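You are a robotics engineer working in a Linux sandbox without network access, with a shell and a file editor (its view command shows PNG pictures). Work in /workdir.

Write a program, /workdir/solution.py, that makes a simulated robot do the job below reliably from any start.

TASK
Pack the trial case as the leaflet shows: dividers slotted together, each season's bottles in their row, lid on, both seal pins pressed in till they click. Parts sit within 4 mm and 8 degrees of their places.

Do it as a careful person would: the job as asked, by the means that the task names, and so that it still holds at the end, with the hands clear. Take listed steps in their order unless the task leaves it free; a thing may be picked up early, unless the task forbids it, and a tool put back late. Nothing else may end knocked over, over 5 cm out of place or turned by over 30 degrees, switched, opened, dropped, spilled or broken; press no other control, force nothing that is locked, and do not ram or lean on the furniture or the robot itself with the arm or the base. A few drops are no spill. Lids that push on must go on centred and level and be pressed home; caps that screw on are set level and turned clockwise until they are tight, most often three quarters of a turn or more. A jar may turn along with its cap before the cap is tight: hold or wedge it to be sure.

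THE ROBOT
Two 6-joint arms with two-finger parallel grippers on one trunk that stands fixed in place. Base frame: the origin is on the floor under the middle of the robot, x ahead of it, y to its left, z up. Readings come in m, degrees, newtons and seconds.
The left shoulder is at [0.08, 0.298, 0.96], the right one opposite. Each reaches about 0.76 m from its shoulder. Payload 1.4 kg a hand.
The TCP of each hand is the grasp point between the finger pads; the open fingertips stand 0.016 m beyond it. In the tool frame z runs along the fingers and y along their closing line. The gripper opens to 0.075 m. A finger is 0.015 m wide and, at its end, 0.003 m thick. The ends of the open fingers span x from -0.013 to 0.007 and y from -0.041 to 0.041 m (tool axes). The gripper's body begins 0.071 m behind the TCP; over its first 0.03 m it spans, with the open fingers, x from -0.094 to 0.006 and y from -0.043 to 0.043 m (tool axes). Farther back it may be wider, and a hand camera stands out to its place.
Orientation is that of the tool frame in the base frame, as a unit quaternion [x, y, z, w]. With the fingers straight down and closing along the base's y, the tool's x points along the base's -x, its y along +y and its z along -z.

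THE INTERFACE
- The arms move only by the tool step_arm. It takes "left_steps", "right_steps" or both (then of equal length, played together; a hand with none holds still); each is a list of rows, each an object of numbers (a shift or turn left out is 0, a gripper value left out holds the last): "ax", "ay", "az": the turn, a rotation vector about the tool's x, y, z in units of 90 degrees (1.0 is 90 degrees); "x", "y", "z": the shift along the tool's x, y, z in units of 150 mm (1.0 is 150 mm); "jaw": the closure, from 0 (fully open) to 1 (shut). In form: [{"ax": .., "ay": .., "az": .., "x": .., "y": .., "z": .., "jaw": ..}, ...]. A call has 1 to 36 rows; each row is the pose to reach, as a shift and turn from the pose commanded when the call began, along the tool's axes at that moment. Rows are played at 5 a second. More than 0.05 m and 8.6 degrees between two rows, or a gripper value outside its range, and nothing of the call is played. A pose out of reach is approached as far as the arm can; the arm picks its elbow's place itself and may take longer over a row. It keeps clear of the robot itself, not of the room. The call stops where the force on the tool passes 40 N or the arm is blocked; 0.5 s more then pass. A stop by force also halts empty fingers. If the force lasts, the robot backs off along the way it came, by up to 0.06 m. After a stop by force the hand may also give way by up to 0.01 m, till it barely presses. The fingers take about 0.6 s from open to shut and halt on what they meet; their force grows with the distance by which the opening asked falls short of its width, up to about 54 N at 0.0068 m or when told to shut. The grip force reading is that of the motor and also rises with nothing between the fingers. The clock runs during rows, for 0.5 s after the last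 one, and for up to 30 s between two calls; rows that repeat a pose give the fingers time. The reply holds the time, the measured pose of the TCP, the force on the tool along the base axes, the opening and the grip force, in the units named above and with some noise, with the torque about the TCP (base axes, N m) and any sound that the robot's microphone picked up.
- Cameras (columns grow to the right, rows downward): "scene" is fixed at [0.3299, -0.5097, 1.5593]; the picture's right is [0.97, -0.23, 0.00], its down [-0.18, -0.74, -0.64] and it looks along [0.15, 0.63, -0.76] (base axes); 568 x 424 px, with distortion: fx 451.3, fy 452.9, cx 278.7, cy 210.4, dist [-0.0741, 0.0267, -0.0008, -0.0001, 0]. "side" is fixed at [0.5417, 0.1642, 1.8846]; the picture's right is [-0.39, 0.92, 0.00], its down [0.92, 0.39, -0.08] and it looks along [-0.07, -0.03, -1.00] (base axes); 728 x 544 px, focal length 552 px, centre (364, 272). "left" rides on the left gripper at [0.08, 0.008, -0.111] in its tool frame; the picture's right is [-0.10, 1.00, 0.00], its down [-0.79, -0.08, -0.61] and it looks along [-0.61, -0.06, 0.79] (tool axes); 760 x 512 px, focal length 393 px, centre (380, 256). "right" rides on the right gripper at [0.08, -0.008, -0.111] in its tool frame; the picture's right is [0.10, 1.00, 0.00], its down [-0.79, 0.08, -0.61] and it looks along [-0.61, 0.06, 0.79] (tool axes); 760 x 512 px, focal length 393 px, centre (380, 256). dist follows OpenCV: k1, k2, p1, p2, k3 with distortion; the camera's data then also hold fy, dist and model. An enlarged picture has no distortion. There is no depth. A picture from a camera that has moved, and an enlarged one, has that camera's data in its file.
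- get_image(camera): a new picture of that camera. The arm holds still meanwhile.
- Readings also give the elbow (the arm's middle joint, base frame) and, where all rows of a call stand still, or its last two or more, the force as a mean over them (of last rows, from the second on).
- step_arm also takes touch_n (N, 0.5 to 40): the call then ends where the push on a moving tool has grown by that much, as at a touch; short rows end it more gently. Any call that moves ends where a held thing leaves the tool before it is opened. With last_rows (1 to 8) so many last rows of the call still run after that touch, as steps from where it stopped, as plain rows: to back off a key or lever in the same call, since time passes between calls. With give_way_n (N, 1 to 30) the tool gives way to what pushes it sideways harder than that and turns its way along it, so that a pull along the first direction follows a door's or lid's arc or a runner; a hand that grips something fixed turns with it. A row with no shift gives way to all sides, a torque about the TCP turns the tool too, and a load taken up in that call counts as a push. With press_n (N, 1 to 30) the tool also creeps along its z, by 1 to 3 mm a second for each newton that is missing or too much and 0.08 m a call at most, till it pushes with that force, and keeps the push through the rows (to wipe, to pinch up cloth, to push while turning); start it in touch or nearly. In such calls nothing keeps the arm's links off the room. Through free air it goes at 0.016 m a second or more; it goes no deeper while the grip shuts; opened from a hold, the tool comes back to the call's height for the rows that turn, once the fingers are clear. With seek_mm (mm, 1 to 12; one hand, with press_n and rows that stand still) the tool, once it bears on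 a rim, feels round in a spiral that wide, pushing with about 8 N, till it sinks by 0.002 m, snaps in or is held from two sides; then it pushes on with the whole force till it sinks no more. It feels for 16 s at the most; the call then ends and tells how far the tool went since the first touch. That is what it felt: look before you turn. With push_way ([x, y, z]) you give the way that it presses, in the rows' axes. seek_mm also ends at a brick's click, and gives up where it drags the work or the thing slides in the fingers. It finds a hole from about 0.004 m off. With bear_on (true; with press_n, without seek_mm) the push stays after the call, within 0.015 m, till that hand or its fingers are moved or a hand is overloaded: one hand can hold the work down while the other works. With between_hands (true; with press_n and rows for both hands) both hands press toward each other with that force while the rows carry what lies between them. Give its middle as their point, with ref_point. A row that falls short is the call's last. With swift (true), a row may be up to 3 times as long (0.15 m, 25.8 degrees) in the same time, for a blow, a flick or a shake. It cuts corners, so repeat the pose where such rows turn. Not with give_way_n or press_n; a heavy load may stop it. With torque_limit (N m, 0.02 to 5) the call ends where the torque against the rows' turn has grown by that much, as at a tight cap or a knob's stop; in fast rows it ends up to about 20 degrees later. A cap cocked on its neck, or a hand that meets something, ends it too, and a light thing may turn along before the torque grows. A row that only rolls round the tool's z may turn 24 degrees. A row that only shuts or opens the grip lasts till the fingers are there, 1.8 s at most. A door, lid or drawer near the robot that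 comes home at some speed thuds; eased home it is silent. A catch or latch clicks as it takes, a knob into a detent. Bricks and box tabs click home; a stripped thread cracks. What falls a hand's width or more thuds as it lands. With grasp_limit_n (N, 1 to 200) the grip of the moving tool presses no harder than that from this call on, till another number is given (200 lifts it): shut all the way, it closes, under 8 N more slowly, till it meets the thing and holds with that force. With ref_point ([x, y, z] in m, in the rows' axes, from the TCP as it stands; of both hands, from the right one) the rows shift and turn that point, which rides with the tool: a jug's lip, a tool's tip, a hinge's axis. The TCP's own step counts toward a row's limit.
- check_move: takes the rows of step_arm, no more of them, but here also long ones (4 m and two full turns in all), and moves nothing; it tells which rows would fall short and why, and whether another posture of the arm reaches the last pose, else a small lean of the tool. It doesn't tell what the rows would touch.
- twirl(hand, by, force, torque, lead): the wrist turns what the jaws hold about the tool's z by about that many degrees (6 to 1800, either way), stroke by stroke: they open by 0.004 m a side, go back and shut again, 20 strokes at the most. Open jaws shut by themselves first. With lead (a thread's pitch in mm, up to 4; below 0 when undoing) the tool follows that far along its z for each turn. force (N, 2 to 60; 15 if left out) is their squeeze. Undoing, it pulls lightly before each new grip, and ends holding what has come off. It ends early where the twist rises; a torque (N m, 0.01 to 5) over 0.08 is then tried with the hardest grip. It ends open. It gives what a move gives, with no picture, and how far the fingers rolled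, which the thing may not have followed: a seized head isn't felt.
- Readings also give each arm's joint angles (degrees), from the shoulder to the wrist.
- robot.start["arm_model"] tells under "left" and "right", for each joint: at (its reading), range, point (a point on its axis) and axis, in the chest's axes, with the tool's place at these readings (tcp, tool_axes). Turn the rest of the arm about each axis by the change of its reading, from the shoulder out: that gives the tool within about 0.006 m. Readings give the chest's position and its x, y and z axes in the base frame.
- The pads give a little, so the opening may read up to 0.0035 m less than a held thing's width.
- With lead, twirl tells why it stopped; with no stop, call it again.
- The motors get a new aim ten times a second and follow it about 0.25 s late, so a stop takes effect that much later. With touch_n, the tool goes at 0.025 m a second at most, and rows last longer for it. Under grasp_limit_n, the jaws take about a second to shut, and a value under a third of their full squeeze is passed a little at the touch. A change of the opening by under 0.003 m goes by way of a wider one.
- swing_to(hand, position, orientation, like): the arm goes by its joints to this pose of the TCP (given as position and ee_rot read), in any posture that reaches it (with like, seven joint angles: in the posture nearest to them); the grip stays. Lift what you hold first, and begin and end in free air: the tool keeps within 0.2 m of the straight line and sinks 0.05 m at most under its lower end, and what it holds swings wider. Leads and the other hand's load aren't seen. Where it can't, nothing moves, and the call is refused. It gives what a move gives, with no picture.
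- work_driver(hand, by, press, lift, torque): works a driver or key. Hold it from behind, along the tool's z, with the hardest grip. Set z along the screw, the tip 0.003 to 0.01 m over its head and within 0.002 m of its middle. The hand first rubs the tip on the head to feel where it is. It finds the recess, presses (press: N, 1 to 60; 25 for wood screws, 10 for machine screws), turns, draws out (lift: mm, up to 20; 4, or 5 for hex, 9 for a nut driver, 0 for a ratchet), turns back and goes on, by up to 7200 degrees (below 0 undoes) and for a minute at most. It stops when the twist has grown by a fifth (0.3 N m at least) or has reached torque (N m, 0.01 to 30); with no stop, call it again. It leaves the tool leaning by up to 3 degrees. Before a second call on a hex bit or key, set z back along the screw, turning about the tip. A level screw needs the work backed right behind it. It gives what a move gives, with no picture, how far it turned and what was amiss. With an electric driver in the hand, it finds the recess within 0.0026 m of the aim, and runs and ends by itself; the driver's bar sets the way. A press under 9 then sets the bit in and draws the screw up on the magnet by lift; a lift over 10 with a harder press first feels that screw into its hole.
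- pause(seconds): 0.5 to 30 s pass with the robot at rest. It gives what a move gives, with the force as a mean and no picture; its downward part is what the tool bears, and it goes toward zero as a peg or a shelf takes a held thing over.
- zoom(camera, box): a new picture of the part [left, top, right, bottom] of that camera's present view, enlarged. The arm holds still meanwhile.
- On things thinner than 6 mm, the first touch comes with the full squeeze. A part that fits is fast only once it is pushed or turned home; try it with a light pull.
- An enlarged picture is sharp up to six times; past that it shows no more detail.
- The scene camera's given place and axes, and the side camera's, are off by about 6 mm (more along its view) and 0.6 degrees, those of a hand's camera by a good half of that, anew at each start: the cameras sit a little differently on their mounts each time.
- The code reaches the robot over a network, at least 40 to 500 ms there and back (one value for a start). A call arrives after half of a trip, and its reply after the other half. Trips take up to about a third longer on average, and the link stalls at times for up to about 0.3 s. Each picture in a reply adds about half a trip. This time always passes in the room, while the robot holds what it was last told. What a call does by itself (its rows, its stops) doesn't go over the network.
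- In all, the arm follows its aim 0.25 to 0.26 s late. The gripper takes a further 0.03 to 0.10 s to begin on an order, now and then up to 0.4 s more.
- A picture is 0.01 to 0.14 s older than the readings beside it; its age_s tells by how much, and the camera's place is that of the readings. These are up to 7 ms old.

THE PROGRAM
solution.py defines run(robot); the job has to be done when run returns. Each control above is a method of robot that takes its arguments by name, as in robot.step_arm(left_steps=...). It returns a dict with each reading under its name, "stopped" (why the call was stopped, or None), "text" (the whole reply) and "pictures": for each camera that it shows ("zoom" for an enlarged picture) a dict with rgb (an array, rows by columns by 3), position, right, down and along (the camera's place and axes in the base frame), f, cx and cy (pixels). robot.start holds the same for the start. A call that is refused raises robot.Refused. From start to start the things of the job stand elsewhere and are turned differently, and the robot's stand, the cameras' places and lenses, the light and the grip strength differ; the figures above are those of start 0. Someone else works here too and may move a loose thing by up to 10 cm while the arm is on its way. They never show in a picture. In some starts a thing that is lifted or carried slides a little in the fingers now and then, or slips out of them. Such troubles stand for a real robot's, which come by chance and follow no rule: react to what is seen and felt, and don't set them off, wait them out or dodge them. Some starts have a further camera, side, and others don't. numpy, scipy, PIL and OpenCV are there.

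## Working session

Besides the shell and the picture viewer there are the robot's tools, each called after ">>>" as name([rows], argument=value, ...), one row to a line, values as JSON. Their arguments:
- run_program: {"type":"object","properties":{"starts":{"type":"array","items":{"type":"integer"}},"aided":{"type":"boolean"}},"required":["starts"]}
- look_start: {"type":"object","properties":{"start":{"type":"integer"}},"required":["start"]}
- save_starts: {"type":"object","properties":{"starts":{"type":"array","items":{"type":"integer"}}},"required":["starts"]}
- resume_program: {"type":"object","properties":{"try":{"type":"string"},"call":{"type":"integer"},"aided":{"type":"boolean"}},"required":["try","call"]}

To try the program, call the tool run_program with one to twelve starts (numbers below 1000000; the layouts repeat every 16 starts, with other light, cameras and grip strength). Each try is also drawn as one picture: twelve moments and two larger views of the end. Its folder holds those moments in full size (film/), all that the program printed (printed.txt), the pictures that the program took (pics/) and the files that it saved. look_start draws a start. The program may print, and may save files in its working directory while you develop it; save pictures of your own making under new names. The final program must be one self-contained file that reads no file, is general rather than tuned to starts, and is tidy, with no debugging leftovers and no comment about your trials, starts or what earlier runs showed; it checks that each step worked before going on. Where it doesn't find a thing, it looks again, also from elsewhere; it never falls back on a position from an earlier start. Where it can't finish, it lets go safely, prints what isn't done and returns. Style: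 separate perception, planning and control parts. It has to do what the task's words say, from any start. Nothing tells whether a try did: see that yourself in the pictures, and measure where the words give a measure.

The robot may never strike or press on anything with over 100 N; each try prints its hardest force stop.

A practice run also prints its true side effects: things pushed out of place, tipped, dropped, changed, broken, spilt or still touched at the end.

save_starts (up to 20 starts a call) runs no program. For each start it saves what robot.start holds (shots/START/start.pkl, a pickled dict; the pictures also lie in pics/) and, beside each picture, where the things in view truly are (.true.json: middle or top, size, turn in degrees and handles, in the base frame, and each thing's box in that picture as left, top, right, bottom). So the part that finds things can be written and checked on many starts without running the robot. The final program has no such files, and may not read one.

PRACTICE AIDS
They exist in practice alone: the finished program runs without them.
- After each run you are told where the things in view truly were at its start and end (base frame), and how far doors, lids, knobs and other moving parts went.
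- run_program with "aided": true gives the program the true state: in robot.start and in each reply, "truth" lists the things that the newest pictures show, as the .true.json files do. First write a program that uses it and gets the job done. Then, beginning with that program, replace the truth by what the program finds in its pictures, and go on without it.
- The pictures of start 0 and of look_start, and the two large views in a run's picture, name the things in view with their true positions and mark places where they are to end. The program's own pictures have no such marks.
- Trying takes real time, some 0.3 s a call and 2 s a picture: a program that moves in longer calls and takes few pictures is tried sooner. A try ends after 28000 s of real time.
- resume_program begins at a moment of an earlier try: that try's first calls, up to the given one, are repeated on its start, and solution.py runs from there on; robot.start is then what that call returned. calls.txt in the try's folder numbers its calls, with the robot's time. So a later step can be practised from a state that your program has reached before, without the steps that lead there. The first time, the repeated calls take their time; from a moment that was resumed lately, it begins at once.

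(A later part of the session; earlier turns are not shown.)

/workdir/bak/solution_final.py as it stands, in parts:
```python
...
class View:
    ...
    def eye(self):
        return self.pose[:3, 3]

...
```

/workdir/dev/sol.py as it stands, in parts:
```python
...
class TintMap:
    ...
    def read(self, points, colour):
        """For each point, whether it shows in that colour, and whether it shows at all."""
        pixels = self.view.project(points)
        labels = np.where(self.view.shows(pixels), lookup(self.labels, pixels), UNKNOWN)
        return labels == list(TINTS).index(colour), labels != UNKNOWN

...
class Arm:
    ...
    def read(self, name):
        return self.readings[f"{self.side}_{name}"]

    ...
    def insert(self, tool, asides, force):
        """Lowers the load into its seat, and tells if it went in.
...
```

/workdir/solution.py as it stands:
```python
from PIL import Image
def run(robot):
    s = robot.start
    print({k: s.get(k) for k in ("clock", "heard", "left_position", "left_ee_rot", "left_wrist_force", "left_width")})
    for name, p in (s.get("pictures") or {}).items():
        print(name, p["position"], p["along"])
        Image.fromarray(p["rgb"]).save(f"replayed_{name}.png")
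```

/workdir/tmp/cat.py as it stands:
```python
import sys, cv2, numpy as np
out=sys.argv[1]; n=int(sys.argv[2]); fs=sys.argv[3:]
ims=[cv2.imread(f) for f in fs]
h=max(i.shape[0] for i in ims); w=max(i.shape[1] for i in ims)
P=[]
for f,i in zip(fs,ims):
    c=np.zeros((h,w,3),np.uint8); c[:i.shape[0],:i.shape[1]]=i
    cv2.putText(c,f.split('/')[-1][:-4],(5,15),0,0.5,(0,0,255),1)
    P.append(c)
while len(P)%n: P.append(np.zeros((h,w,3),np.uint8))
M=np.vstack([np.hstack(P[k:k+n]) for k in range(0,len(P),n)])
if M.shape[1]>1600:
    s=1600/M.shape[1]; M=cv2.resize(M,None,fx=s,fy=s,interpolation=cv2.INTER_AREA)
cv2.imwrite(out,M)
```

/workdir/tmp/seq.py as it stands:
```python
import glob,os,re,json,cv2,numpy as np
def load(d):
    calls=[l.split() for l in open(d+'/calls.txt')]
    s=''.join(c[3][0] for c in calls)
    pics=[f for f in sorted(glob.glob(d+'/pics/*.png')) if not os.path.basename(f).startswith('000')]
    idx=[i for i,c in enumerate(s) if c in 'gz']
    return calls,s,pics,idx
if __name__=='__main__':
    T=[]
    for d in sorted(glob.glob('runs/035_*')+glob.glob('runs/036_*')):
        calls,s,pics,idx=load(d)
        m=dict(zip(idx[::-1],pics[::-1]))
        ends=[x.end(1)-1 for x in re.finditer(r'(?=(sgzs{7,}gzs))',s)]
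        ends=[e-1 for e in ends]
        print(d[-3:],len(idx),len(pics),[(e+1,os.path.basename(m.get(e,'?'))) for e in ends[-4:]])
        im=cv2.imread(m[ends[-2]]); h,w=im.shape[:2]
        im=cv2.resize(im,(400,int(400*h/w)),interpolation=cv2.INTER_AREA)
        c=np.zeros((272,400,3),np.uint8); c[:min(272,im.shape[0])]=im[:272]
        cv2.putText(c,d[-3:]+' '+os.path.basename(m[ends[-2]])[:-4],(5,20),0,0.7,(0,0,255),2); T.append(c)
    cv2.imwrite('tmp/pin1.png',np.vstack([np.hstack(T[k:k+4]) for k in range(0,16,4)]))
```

```bash
cd /workdir && cp bak/solution_final.py solution.py && export OMP_NUM_THREADS=1 && ls runs/049_start215 && python3 - <<'E'
import cv2,numpy as np
a=cv2.imread('runs/036_start215/pics/711_zoom.png'); b=cv2.imread('runs/049_start215/replayed_zoom.png')
def orange(i):
    i=i.astype(float); return (i[...,2]-i[...,0])
g=lambda i:cv2.GaussianBlur(cv2.cvtColor(i,cv2.COLOR_BGR2GRAY).astype(np.float32),(0,0),1.2)
m=np.zeros(a.shape[:2],np.uint8); m[95:330,250:500]=1; m[150:340,315:445]=0; m[215:285,:]=0
W=np.eye(2,3,dtype=np.float32)
cc,W=cv2.findTransformECC(g(a),g(b),W,cv2.MOTION_TRANSLATION,(3,200,1e-6),m,1); print(cc,W)
b2=cv2.warpAffine(b,W,a.shape[1::-1],flags=cv2.INTER_LINEAR|cv2.WARP_INVERSE_MAP)
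for i in (a,b2):
    o=cv2.GaussianBlur(orange(i),(0,0),1)>75; ys,xs=np.nonzero(o); print(ys.max(),xs.min(),xs.max())
T=[]
for i in (a,b2):
    c=cv2.resize(i[90:350,240:520],None,fx=2.7,fy=2.7,interpolation=cv2.INTER_CUBIC)
    c=np.clip((c.astype(float)-60)*2,0,255).astype(np.uint8)
    T.append(c)
M=np.hstack(T)
for y in range(0,M.shape[0],54): M[y,::6]=(0,255,0)
cv2.imwrite('tmp/p215d.png',M)
E
```

```text
calls.txt
film
film.png
pics
printed.txt
replayed_zoom.png
solution.py
0.9932643927340162 [[ 1.          0.         -0.7549616 ]
 [ 0.          1.         -0.77727175]]
323 335 430
335 332 429
```

View /workdir/tmp/p215d.png

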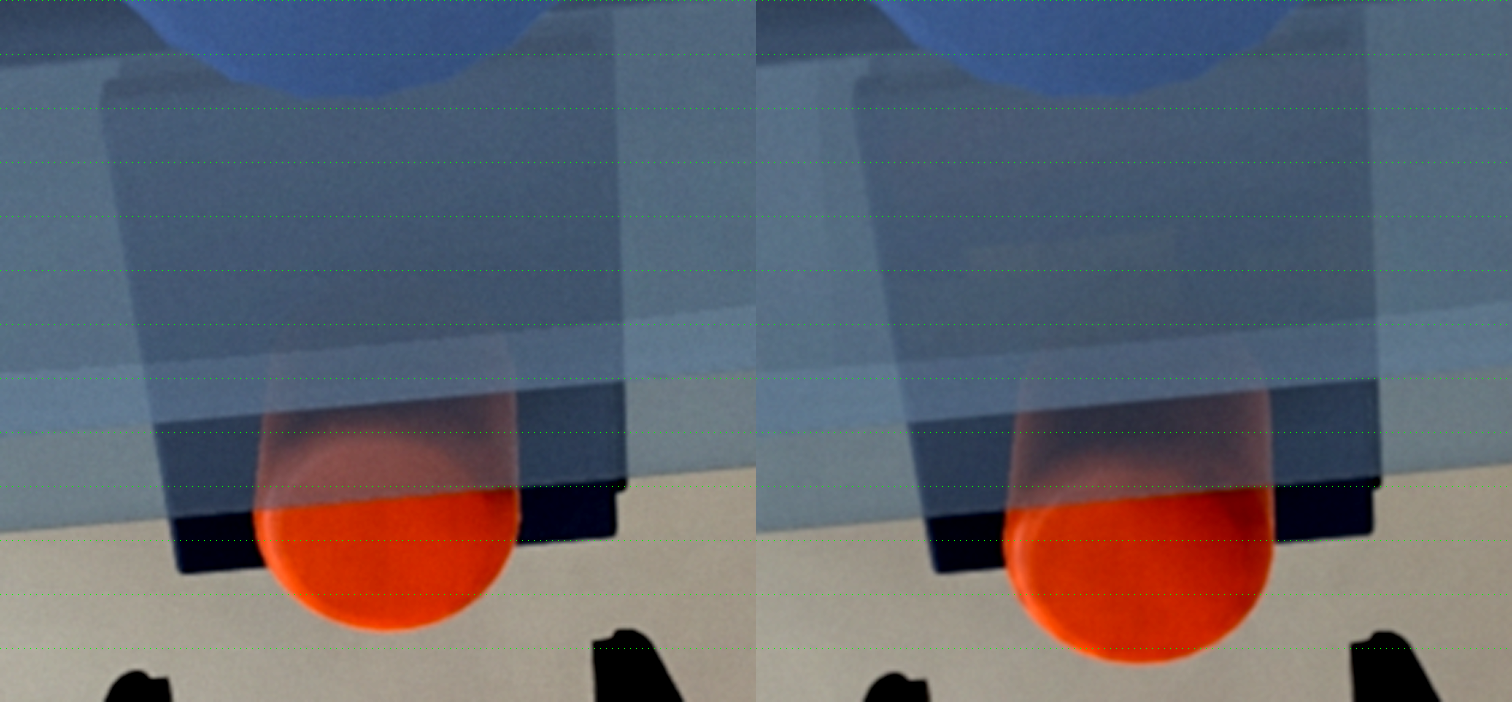

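```bash
cd /workdir && md5sum solution.py && export OMP_NUM_THREADS=1 && python3 - <<'E'
import sys; sys.path.insert(0,'tmp')
from seq import *
for d in sorted(glob.glob('runs/035_*')+glob.glob('runs/036_*')):
    calls,s,pics,idx=load(d)
    out=[];last=None
    for i,f in zip(idx,pics):
        b=os.path.basename(f)
        if int(b[:3])<69: continue
        if last is None or i-last>1: out.append(' '+(b[:3] if int(d[-3:]) in (206,207,208,213,214,215) else ''))
        out.append(b[4].upper() if b[4]=='s' else b[4]); last=i
    print(d[-3:],len(pics),''.join(out))
E
```

```text
26f40551fe031c641ece62d55092e612  solution.py
200 150  l rl rl l rl rl l rl rl l rl rl l rl rl l rl rl l rl rl l rl rl l rl rl l rl rl l rl rl l rl rl r lr lr r lr lr l rl rl l rl rl r lr lr l rl rl lz lrzz lrzz lrzz lz lz lz lrzz lrzz lrzz lz lz
201 171  l rl rl l rl rl l rl rl l rl rl l rl rl l rl rl l rl rl l rl rl l rl rl l rl rl r lr lr r lr lr l rl rl r lr lr r lr lr r lr lr r lr lr r lr lr l rl rl rl lz lrzz lrzz lrzz lz lz lz lrzz lrzz lrzz rz rlzz rlzz rlzz rz rz
202 150  l rl rl l rl rl l rl rl l rl rl l rl rl l rl rl l rl rl l rl rl l rl rl l rl rl r lr lr l rl rl l rl rl r lr lr l rl rl l rl rl r lr lr l rl rl lz lrzz lrzz lrzz lz lz rz rlzz rlzz rlzz rz rz
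203 162  l rl rl l rl rl l rl rl l rl rl l rl rl l rl rl l rl rl r lr lr l rl rl r lr lr l rl rl r lr lr r lr lr l rl rl l rl rl r lr lr l rl rl r lr lr r lr lr l rl rl rl lz lrzz lrzz lrzz lz lz lz lrzz lrzz lrzz rz rz
204 150  l rl rl l rl rl l rl rl l rl rl l rl rl l rl rl l rl rl l rl rl l rl rl l rl rl r lr lr l rl rl r lr lr r lr lr l rl rl r lr lr r lr lr l rl rl lz lrzz lrzz lrzz lz lz rz rlzz rlzz rlzz rz rz
205 154  l rl rl l rl rl l rl rl l rl rl l rl rl l rl rl r lr lr r lr lr l l r r l rl rl l rl rl r lr lr r lr lr r lr lr r lr lr r lr lr r lr lr r lr lr l rl rl lz lrzz lrzz lrzz lz lz rz rlzz rlzz rlzz rz rz
206 185  070l 078rl 093rl 097l 107rl 121rl 124l 134rl 147rl 150l 157rl 170rl 174l 181rl 196rl 200l 210rl 222rl 227l 237rl 252rl 255r 264lr 278lr 283l 290rl 304rl 308l 316rl 331rl 335l 343rl 355rl 358r 367lr 386lr 390l 398rl 412rl 417l 428rl 443rl 446r 455lr 470lr 474l 484rl 499rl 503l 513rl 526rl 529r 539lr 564lr 579l 581l 583l 585l 588r 590r 592r 594r 597S 609l 611S 613l 620rl 636rl 641lz 649lrzz 664lrzz 671lrzz 676lz 688lz 691rz 695l 698r 700r 703rz 713rlzz 727rlzz 734rlzz 739rz 753rlzz 770rlzz 777rlzz 782rz 793rz
207 171  071l 079rl 094rl 098l 106rl 123rl 126l 136rl 150rl 154l 162rl 179rl 182l 190rl 203rl 207l 215rl 228rl 232r 241lr 256lr 261l 268rl 282rl 285r 296lr 312lr 316r 323lr 337lr 341l 352rl 365rl 368r 377lr 393lr 397r 405lr 418lr 423l 430rl 445rl 448r 456lr 472lr 476l 486rl 498rl 501l 509l 511l 515r 518l 525rl 541rl 545l 552rl 568rl 572l 583rl 599rl 602r 610lr 622lr 626l 639rl 661rl 679rl 682lz 692lrzz 706lrzz 713lrzz 718lz 730lz 734rz 742rlzz 755rlzz 762rlzz 767rz 778rz
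208 159  076rl 092rl 096l 106rl 121rl 125l 132rl 145rl 148l 159rl 172rl 175l 185rl 198rl 201l 209rl 222rl 225l 234rl 247rl 252l 259rl 272rl 276l 288rl 301rl 305l 313rl 327rl 331l 338rl 351rl 354r 363lr 377lr 382l 389rl 402rl 406l 414r 416r 419r 422l 429rl 442rl 446r 453lr 471lr 475l 483rl 495rl 499l 506rl 520rl 523r 531lr 547lr 550l 558rl 578rl 581lz 589lrzz 603lrzz 610lrzz 615lz 627lz 630lz 640lrzz 654lrzz 661lrzz 667rz 678rz
209 150  l rl rl l rl rl l rl rl l rl rl l rl rl l rl rl l rl rl l rl rl l rl rl l rl rl r lr lr l rl rl l rl rl l rl rl l rl rl l rl rl r lr lr l rl rl lz lrzz lrzz lrzz lz lz lz lrzz lrzz lrzz lz lz
210 150  l rl rl l rl rl l rl rl l rl rl l rl rl l rl rl r lr lr r lr lr l rl rl l rl rl r lr lr l rl rl r lr lr r lr lr r lr lr r lr lr r lr lr l rl rl lz lrzz lrzz lrzz lz lz rz rlzz rlzz rlzz rz rz
211 150  l rl rl l rl rl l rl rl l rl rl l rl rl l rl rl l rl rl r lr lr l rl rl l rl rl r lr lr l rl rl l rl rl l rl rl l rl rl l rl rl r lr lr l rl rl lz lrzz lrzz lrzz lz lz lz lrzz lrzz lrzz rz rz
212 150  rl rl l rl rl l rl rl l rl rl l rl rl l rl rl l rl rl l rl rl l rl rl r lr lr r lr lr l rl rl r lr lr r lr lr l rl rl r lr lr l rl rl l rl rl lz lrzz lrzz lrzz lz lz rz rlzz rlzz rlzz rz rz
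213 155  070l 078rl 094rl 098l 108rl 124rl 128l 136rl 150rl 153l 163rl 177rl 180l 187rl 201rl 204l 214rl 229rl 233l 242rl 255rl 259l 271rl 284rl 287r 298lr 315lr 319l 329rl 347rl 351l 359rl 373rl 376r 385lr 403lr 407l 417rl 431rl 434r 443lr 459lr 462r 470lr 486lr 489l 498rl 516rl 519r 531lr 548lr 551r 561lr 576lr 579l 589rl 603rl 607lz 615lrzz 630lrzz 638lrzz 643lz 656lz 659rz 668rlzz 686rlzz 693rlzz 698rz 709rz
214 164  070lz 087lrzz 102lrzz 110lrzz 115l 124rl 139rl 143l 153rl 167rl 170l 180rl 197rl 200l 209rl 222rl 225l 232rl 252rl 255l 265rl 279rl 283l 294rl 308rl 311r 323lr 338lr 342r 350lr 365lr 368r 376lr 390lr 393r 403lr 416lr 420l 430rl 443rl 447r 455lr 471lr 474r 482lr 497lr 500r 508lr 521lr 525r 535lr 550lr 553r 562lr 574lr 577l 589rl 605rl 609lz 617lrzz 631lrzz 638lrzz 643lz 656lz 661rz 669rlzz 683rlzz 690rlzz 695rz 708rz
215 160  070l 078rl 092rl 096l 106rl 119rl 123l 135rl 148rl 151l 158rl 171rl 174l 182rl 195rl 200l 208rl 220rl 225l 235rl 248rl 253l 262l 265l 268r 271l 282rl 295rl 299l 307rl 342rl 356rl 361l 368rl 383rl 387l 398rl 412rl 417l 426rl 441rl 445l 453r 455r 457r 461l 468rl 480rl 484r 492lr 505lr 510l 519rl 534rl 538l 547rl 560rl 563r 572lr 585lr 588l 597rl 608rl 612lz 621lrzz 633lrzz 640lrzz 645lz 657lz 661lz 670lrzz 686lrzz 693lrzz 699lz 710lz
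```

```bash
cd /workdir && export OMP_NUM_THREADS=1 && p(){ d=$1; shift; for n in "$@"; do ls runs/$d/pics/${n}_*.png; done; }; python3 tmp/cat.py tmp/a206.png 4 $(p 035_start206 529 539 564 565 579 581 597 611 613 641 691 692 695 703 735 739); python3 tmp/cat.py tmp/a207.png 4 $(p 035_start207 501 509 511 518) $(p 036_start208 406 414 416 422) $(p 036_start215 253 262 265 271 445 453 455 461); python3 - <<'E'
import sys; sys.path.insert(0,'tmp')
from seq import *
for d,a,b in (('035_start206','564','579'),('035_start206','691','695'),('035_start207','501','509'),('036_start208','406','414'),('036_start215','253','262'),('036_start215','445','453'),('036_start215','307','342')):
    calls,s,pics,idx=load('runs/'+d)
    m={os.path.basename(f)[:3]:i for i,f in zip(idx,pics)}
    print(d,a,b,' '.join(f"{s[i]}{float(calls[i][1])-float(calls[i-1][1]):.1f}" for i in range(m[a],m[b]+1)))
E
```

```text
035_start206 564 579 g0.2 g0.4 s11.7 s1.3 s1.3 s1.3 s1.3 s1.3 s1.3 s4.1 s1.9 s2.1 s6.5 s4.8 g0.1
035_start206 691 695 g0.2 z0.3 s6.1 s3.6 g0.2
035_start207 501 509 g0.3 s2.1 s1.8 s1.4 s1.8 s2.3 s4.7 s2.4 g0.3
036_start208 406 414 g0.1 s1.8 s1.6 s1.2 s1.6 s0.9 s6.1 s3.9 g0.1
036_start215 253 262 g0.2 s2.0 s2.7 s1.9 s1.1 s1.3 s1.6 s2.6 s2.5 g0.2
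036_start215 445 453 g0.2 s1.9 s1.8 s1.3 s1.7 s1.0 s6.2 s3.7 g0.3
036_start215 307 342 g0.1 g0.3 s1.9 s1.9 s2.7 s2.7 s2.6 s1.5 s1.5 s1.5 s1.7 s1.5 s1.0 s1.5 s1.1 s1.3 s1.1 s2.2 s1.0 s2.7 s2.7 s1.5 s1.5 s1.4 s1.5 s1.5 s1.1 s1.3 s1.0 s1.3 s1.1 s2.1 s2.1 g0.1
```

View /workdir/tmp/a206.png

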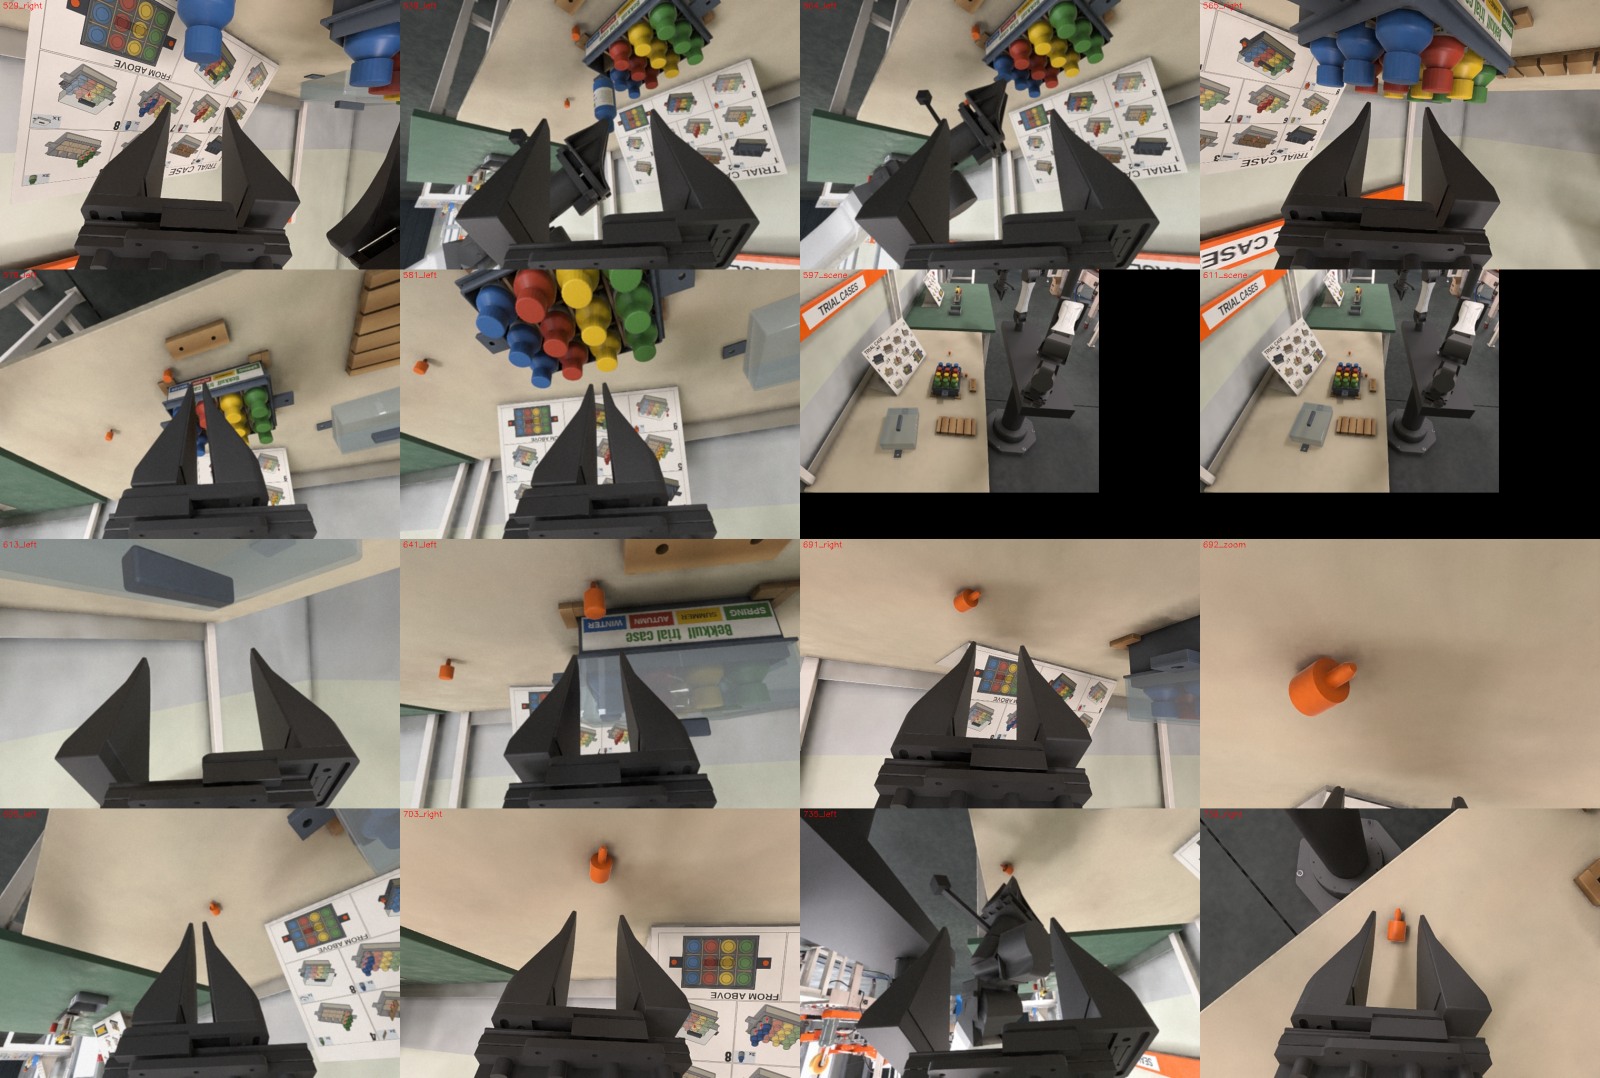

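View /workdir/tmp/a207.png

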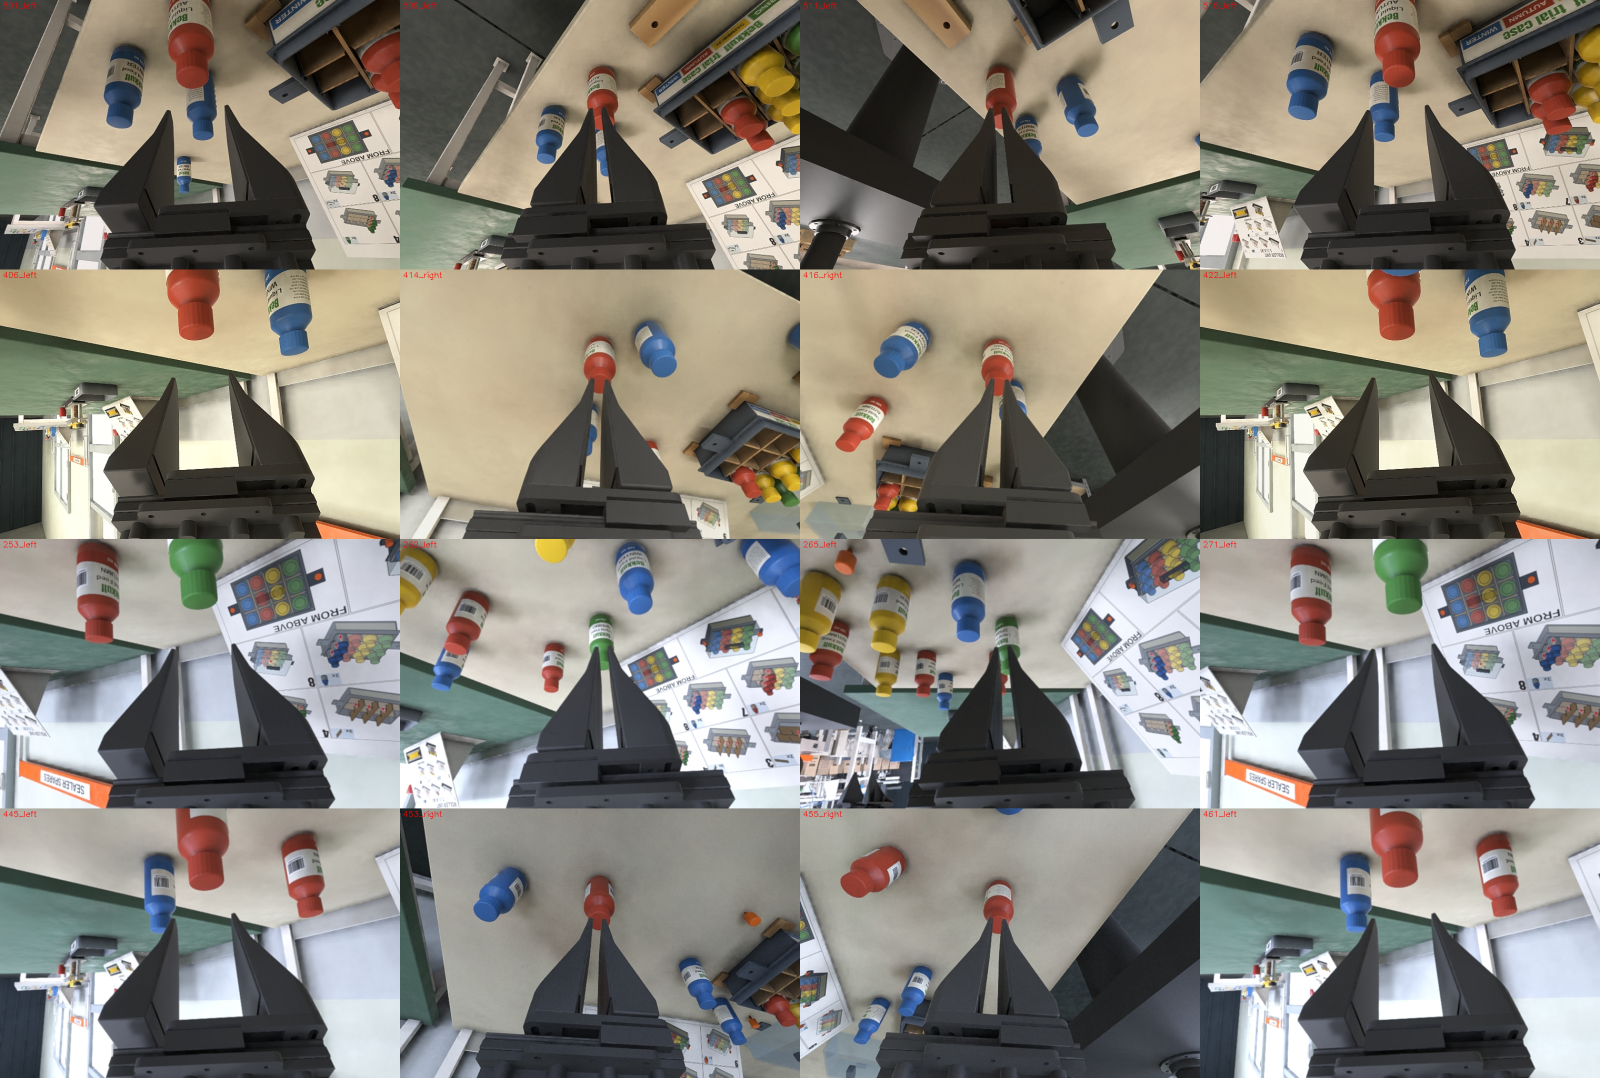

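```bash
cd /workdir && export OMP_NUM_THREADS=1 && python3 - <<'E'
import sys,subprocess; sys.path.insert(0,'tmp')
from seq import *
def groups(d):
    calls,s,pics,idx=load('runs/'+d); G=[];last=None
    for i,f in zip(idx,pics):
        if int(os.path.basename(f)[:3])<69: continue
        if last is None or i-last>1: G.append([])
        G[-1].append(f); last=i
    return G
T=[]
for d in ('035_start201','035_start203','035_start205','036_start213'):
    G=groups(d)
    single=[g[0] for g in G if len([f for f in g if 'zoom' not in f])==1][5:]
    row=[]
    for f in single[:21]:
        im=cv2.resize(cv2.imread(f)[:330,130:630],(228,150),interpolation=cv2.INTER_AREA)
        cv2.putText(im,d[-3:]+' '+os.path.basename(f)[:3],(3,145),0,0.5,(0,255,255),1); row.append(im)
    while len(row)<21: row.append(np.zeros((150,228,3),np.uint8))
    T+=[np.hstack(row[k:k+7]) for k in (0,7,14)]
cv2.imwrite('tmp/a201.png',np.vstack(T))
E
md5sum solution.py; cmp solution.py runs/036_start215/solution.py && echo identical-to-tested; python3 -c "import ast;ast.parse(open('solution.py').read())"; grep -n "open(\|imread\|imwrite\|pickle\|truth\|print(" solution.py
```

```text
26f40551fe031c641ece62d55092e612  solution.py
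identical-to-tested
2069:        print(f"Stopped: {trouble}.")
2072:    print(f"Not packed: {', '.join(undone)}." if undone else "The case is packed and sealed.")
```

View /workdir/tmp/a201.png

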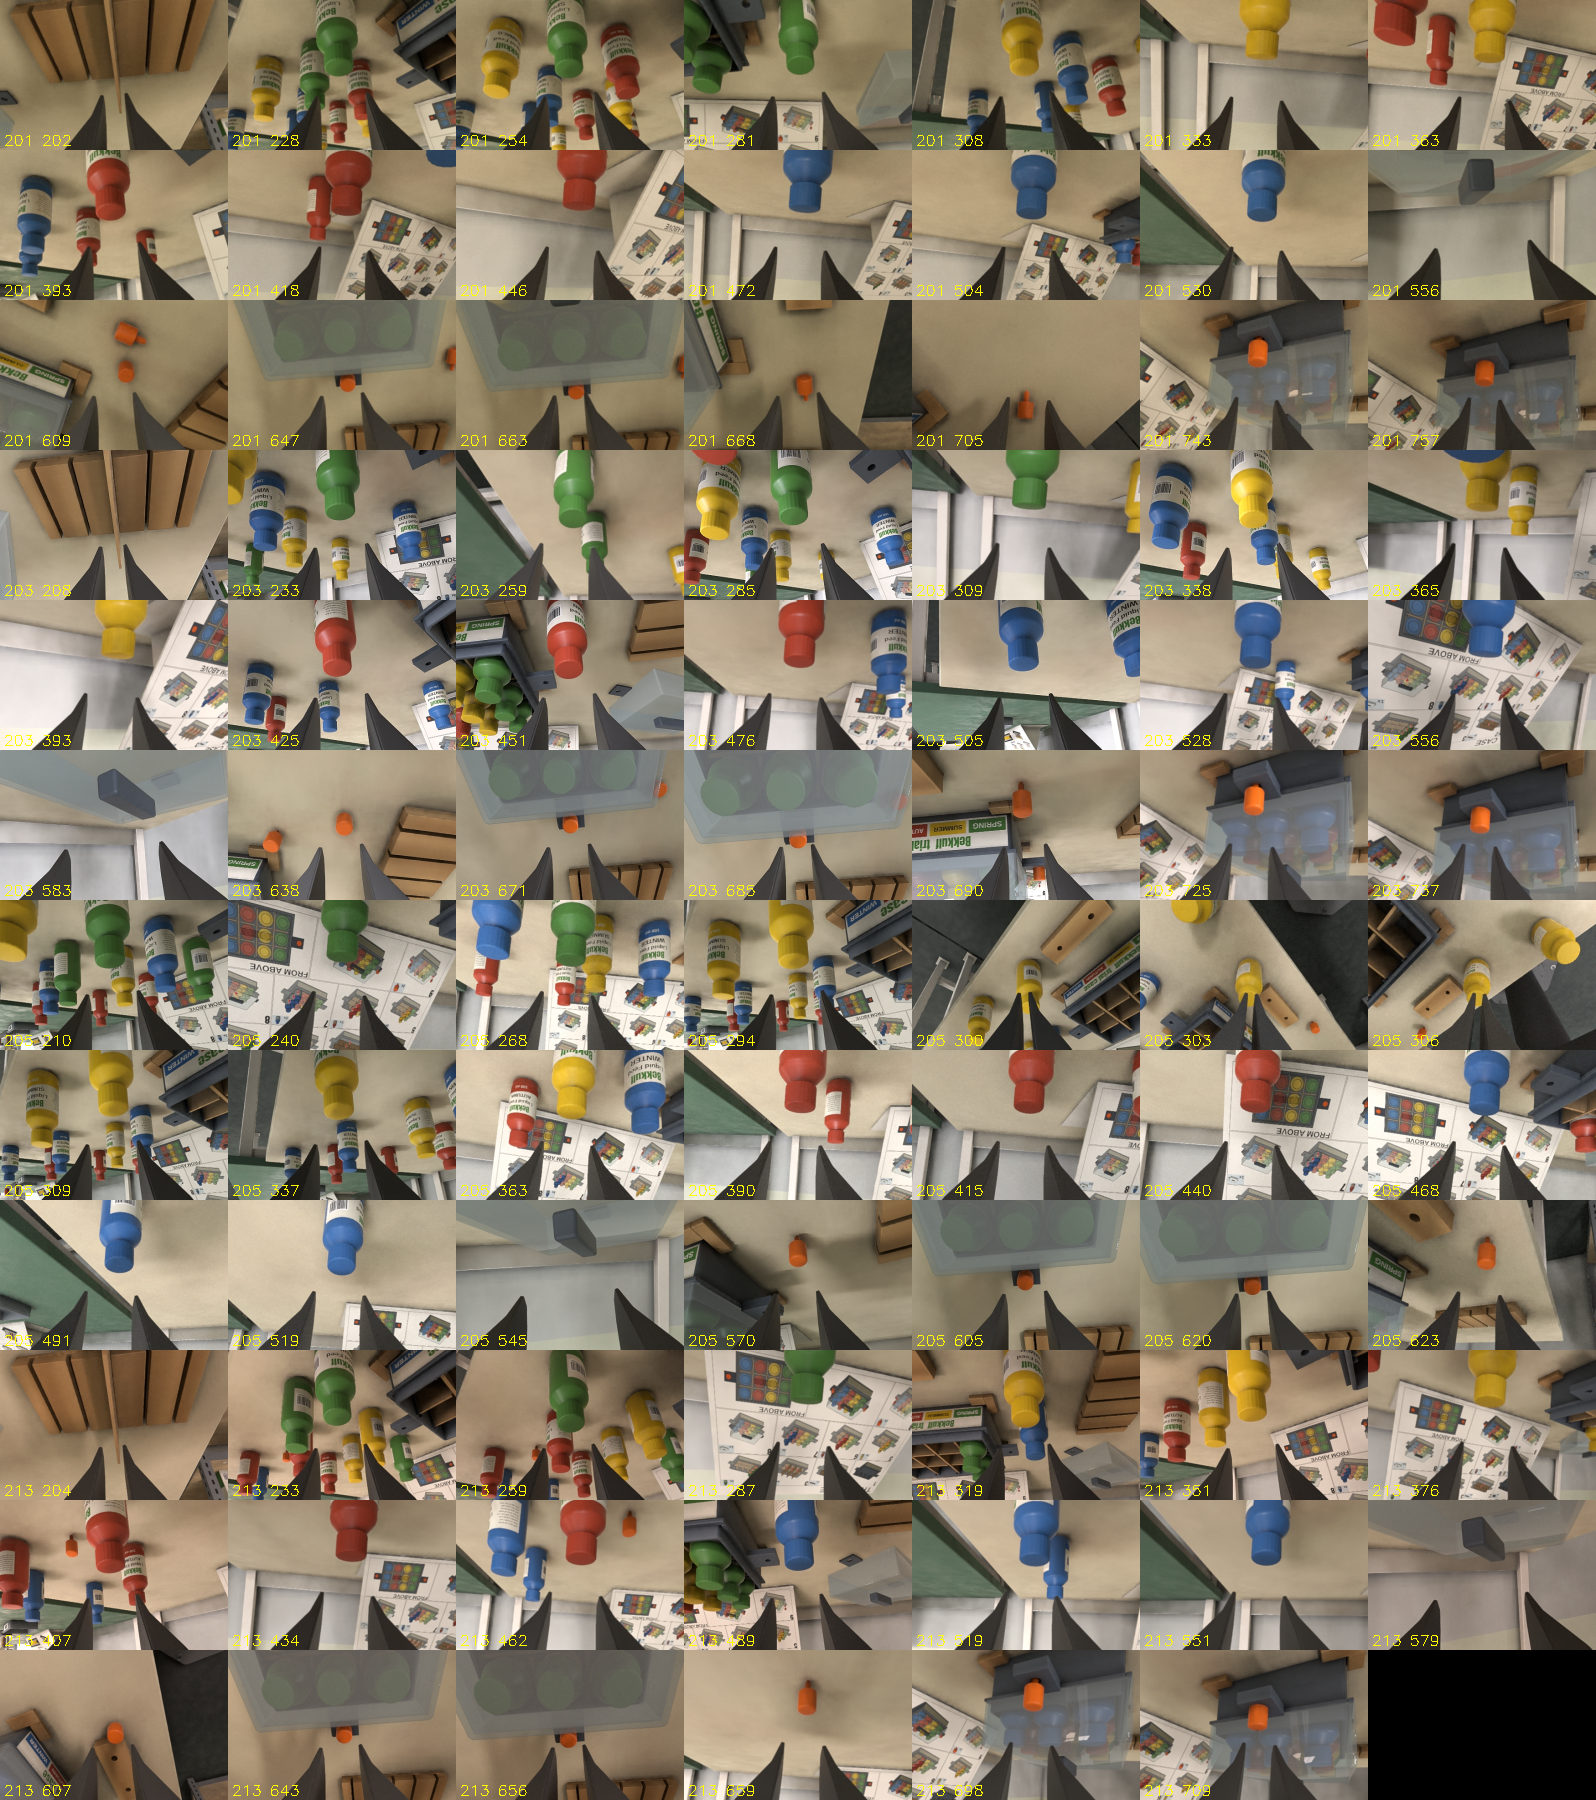

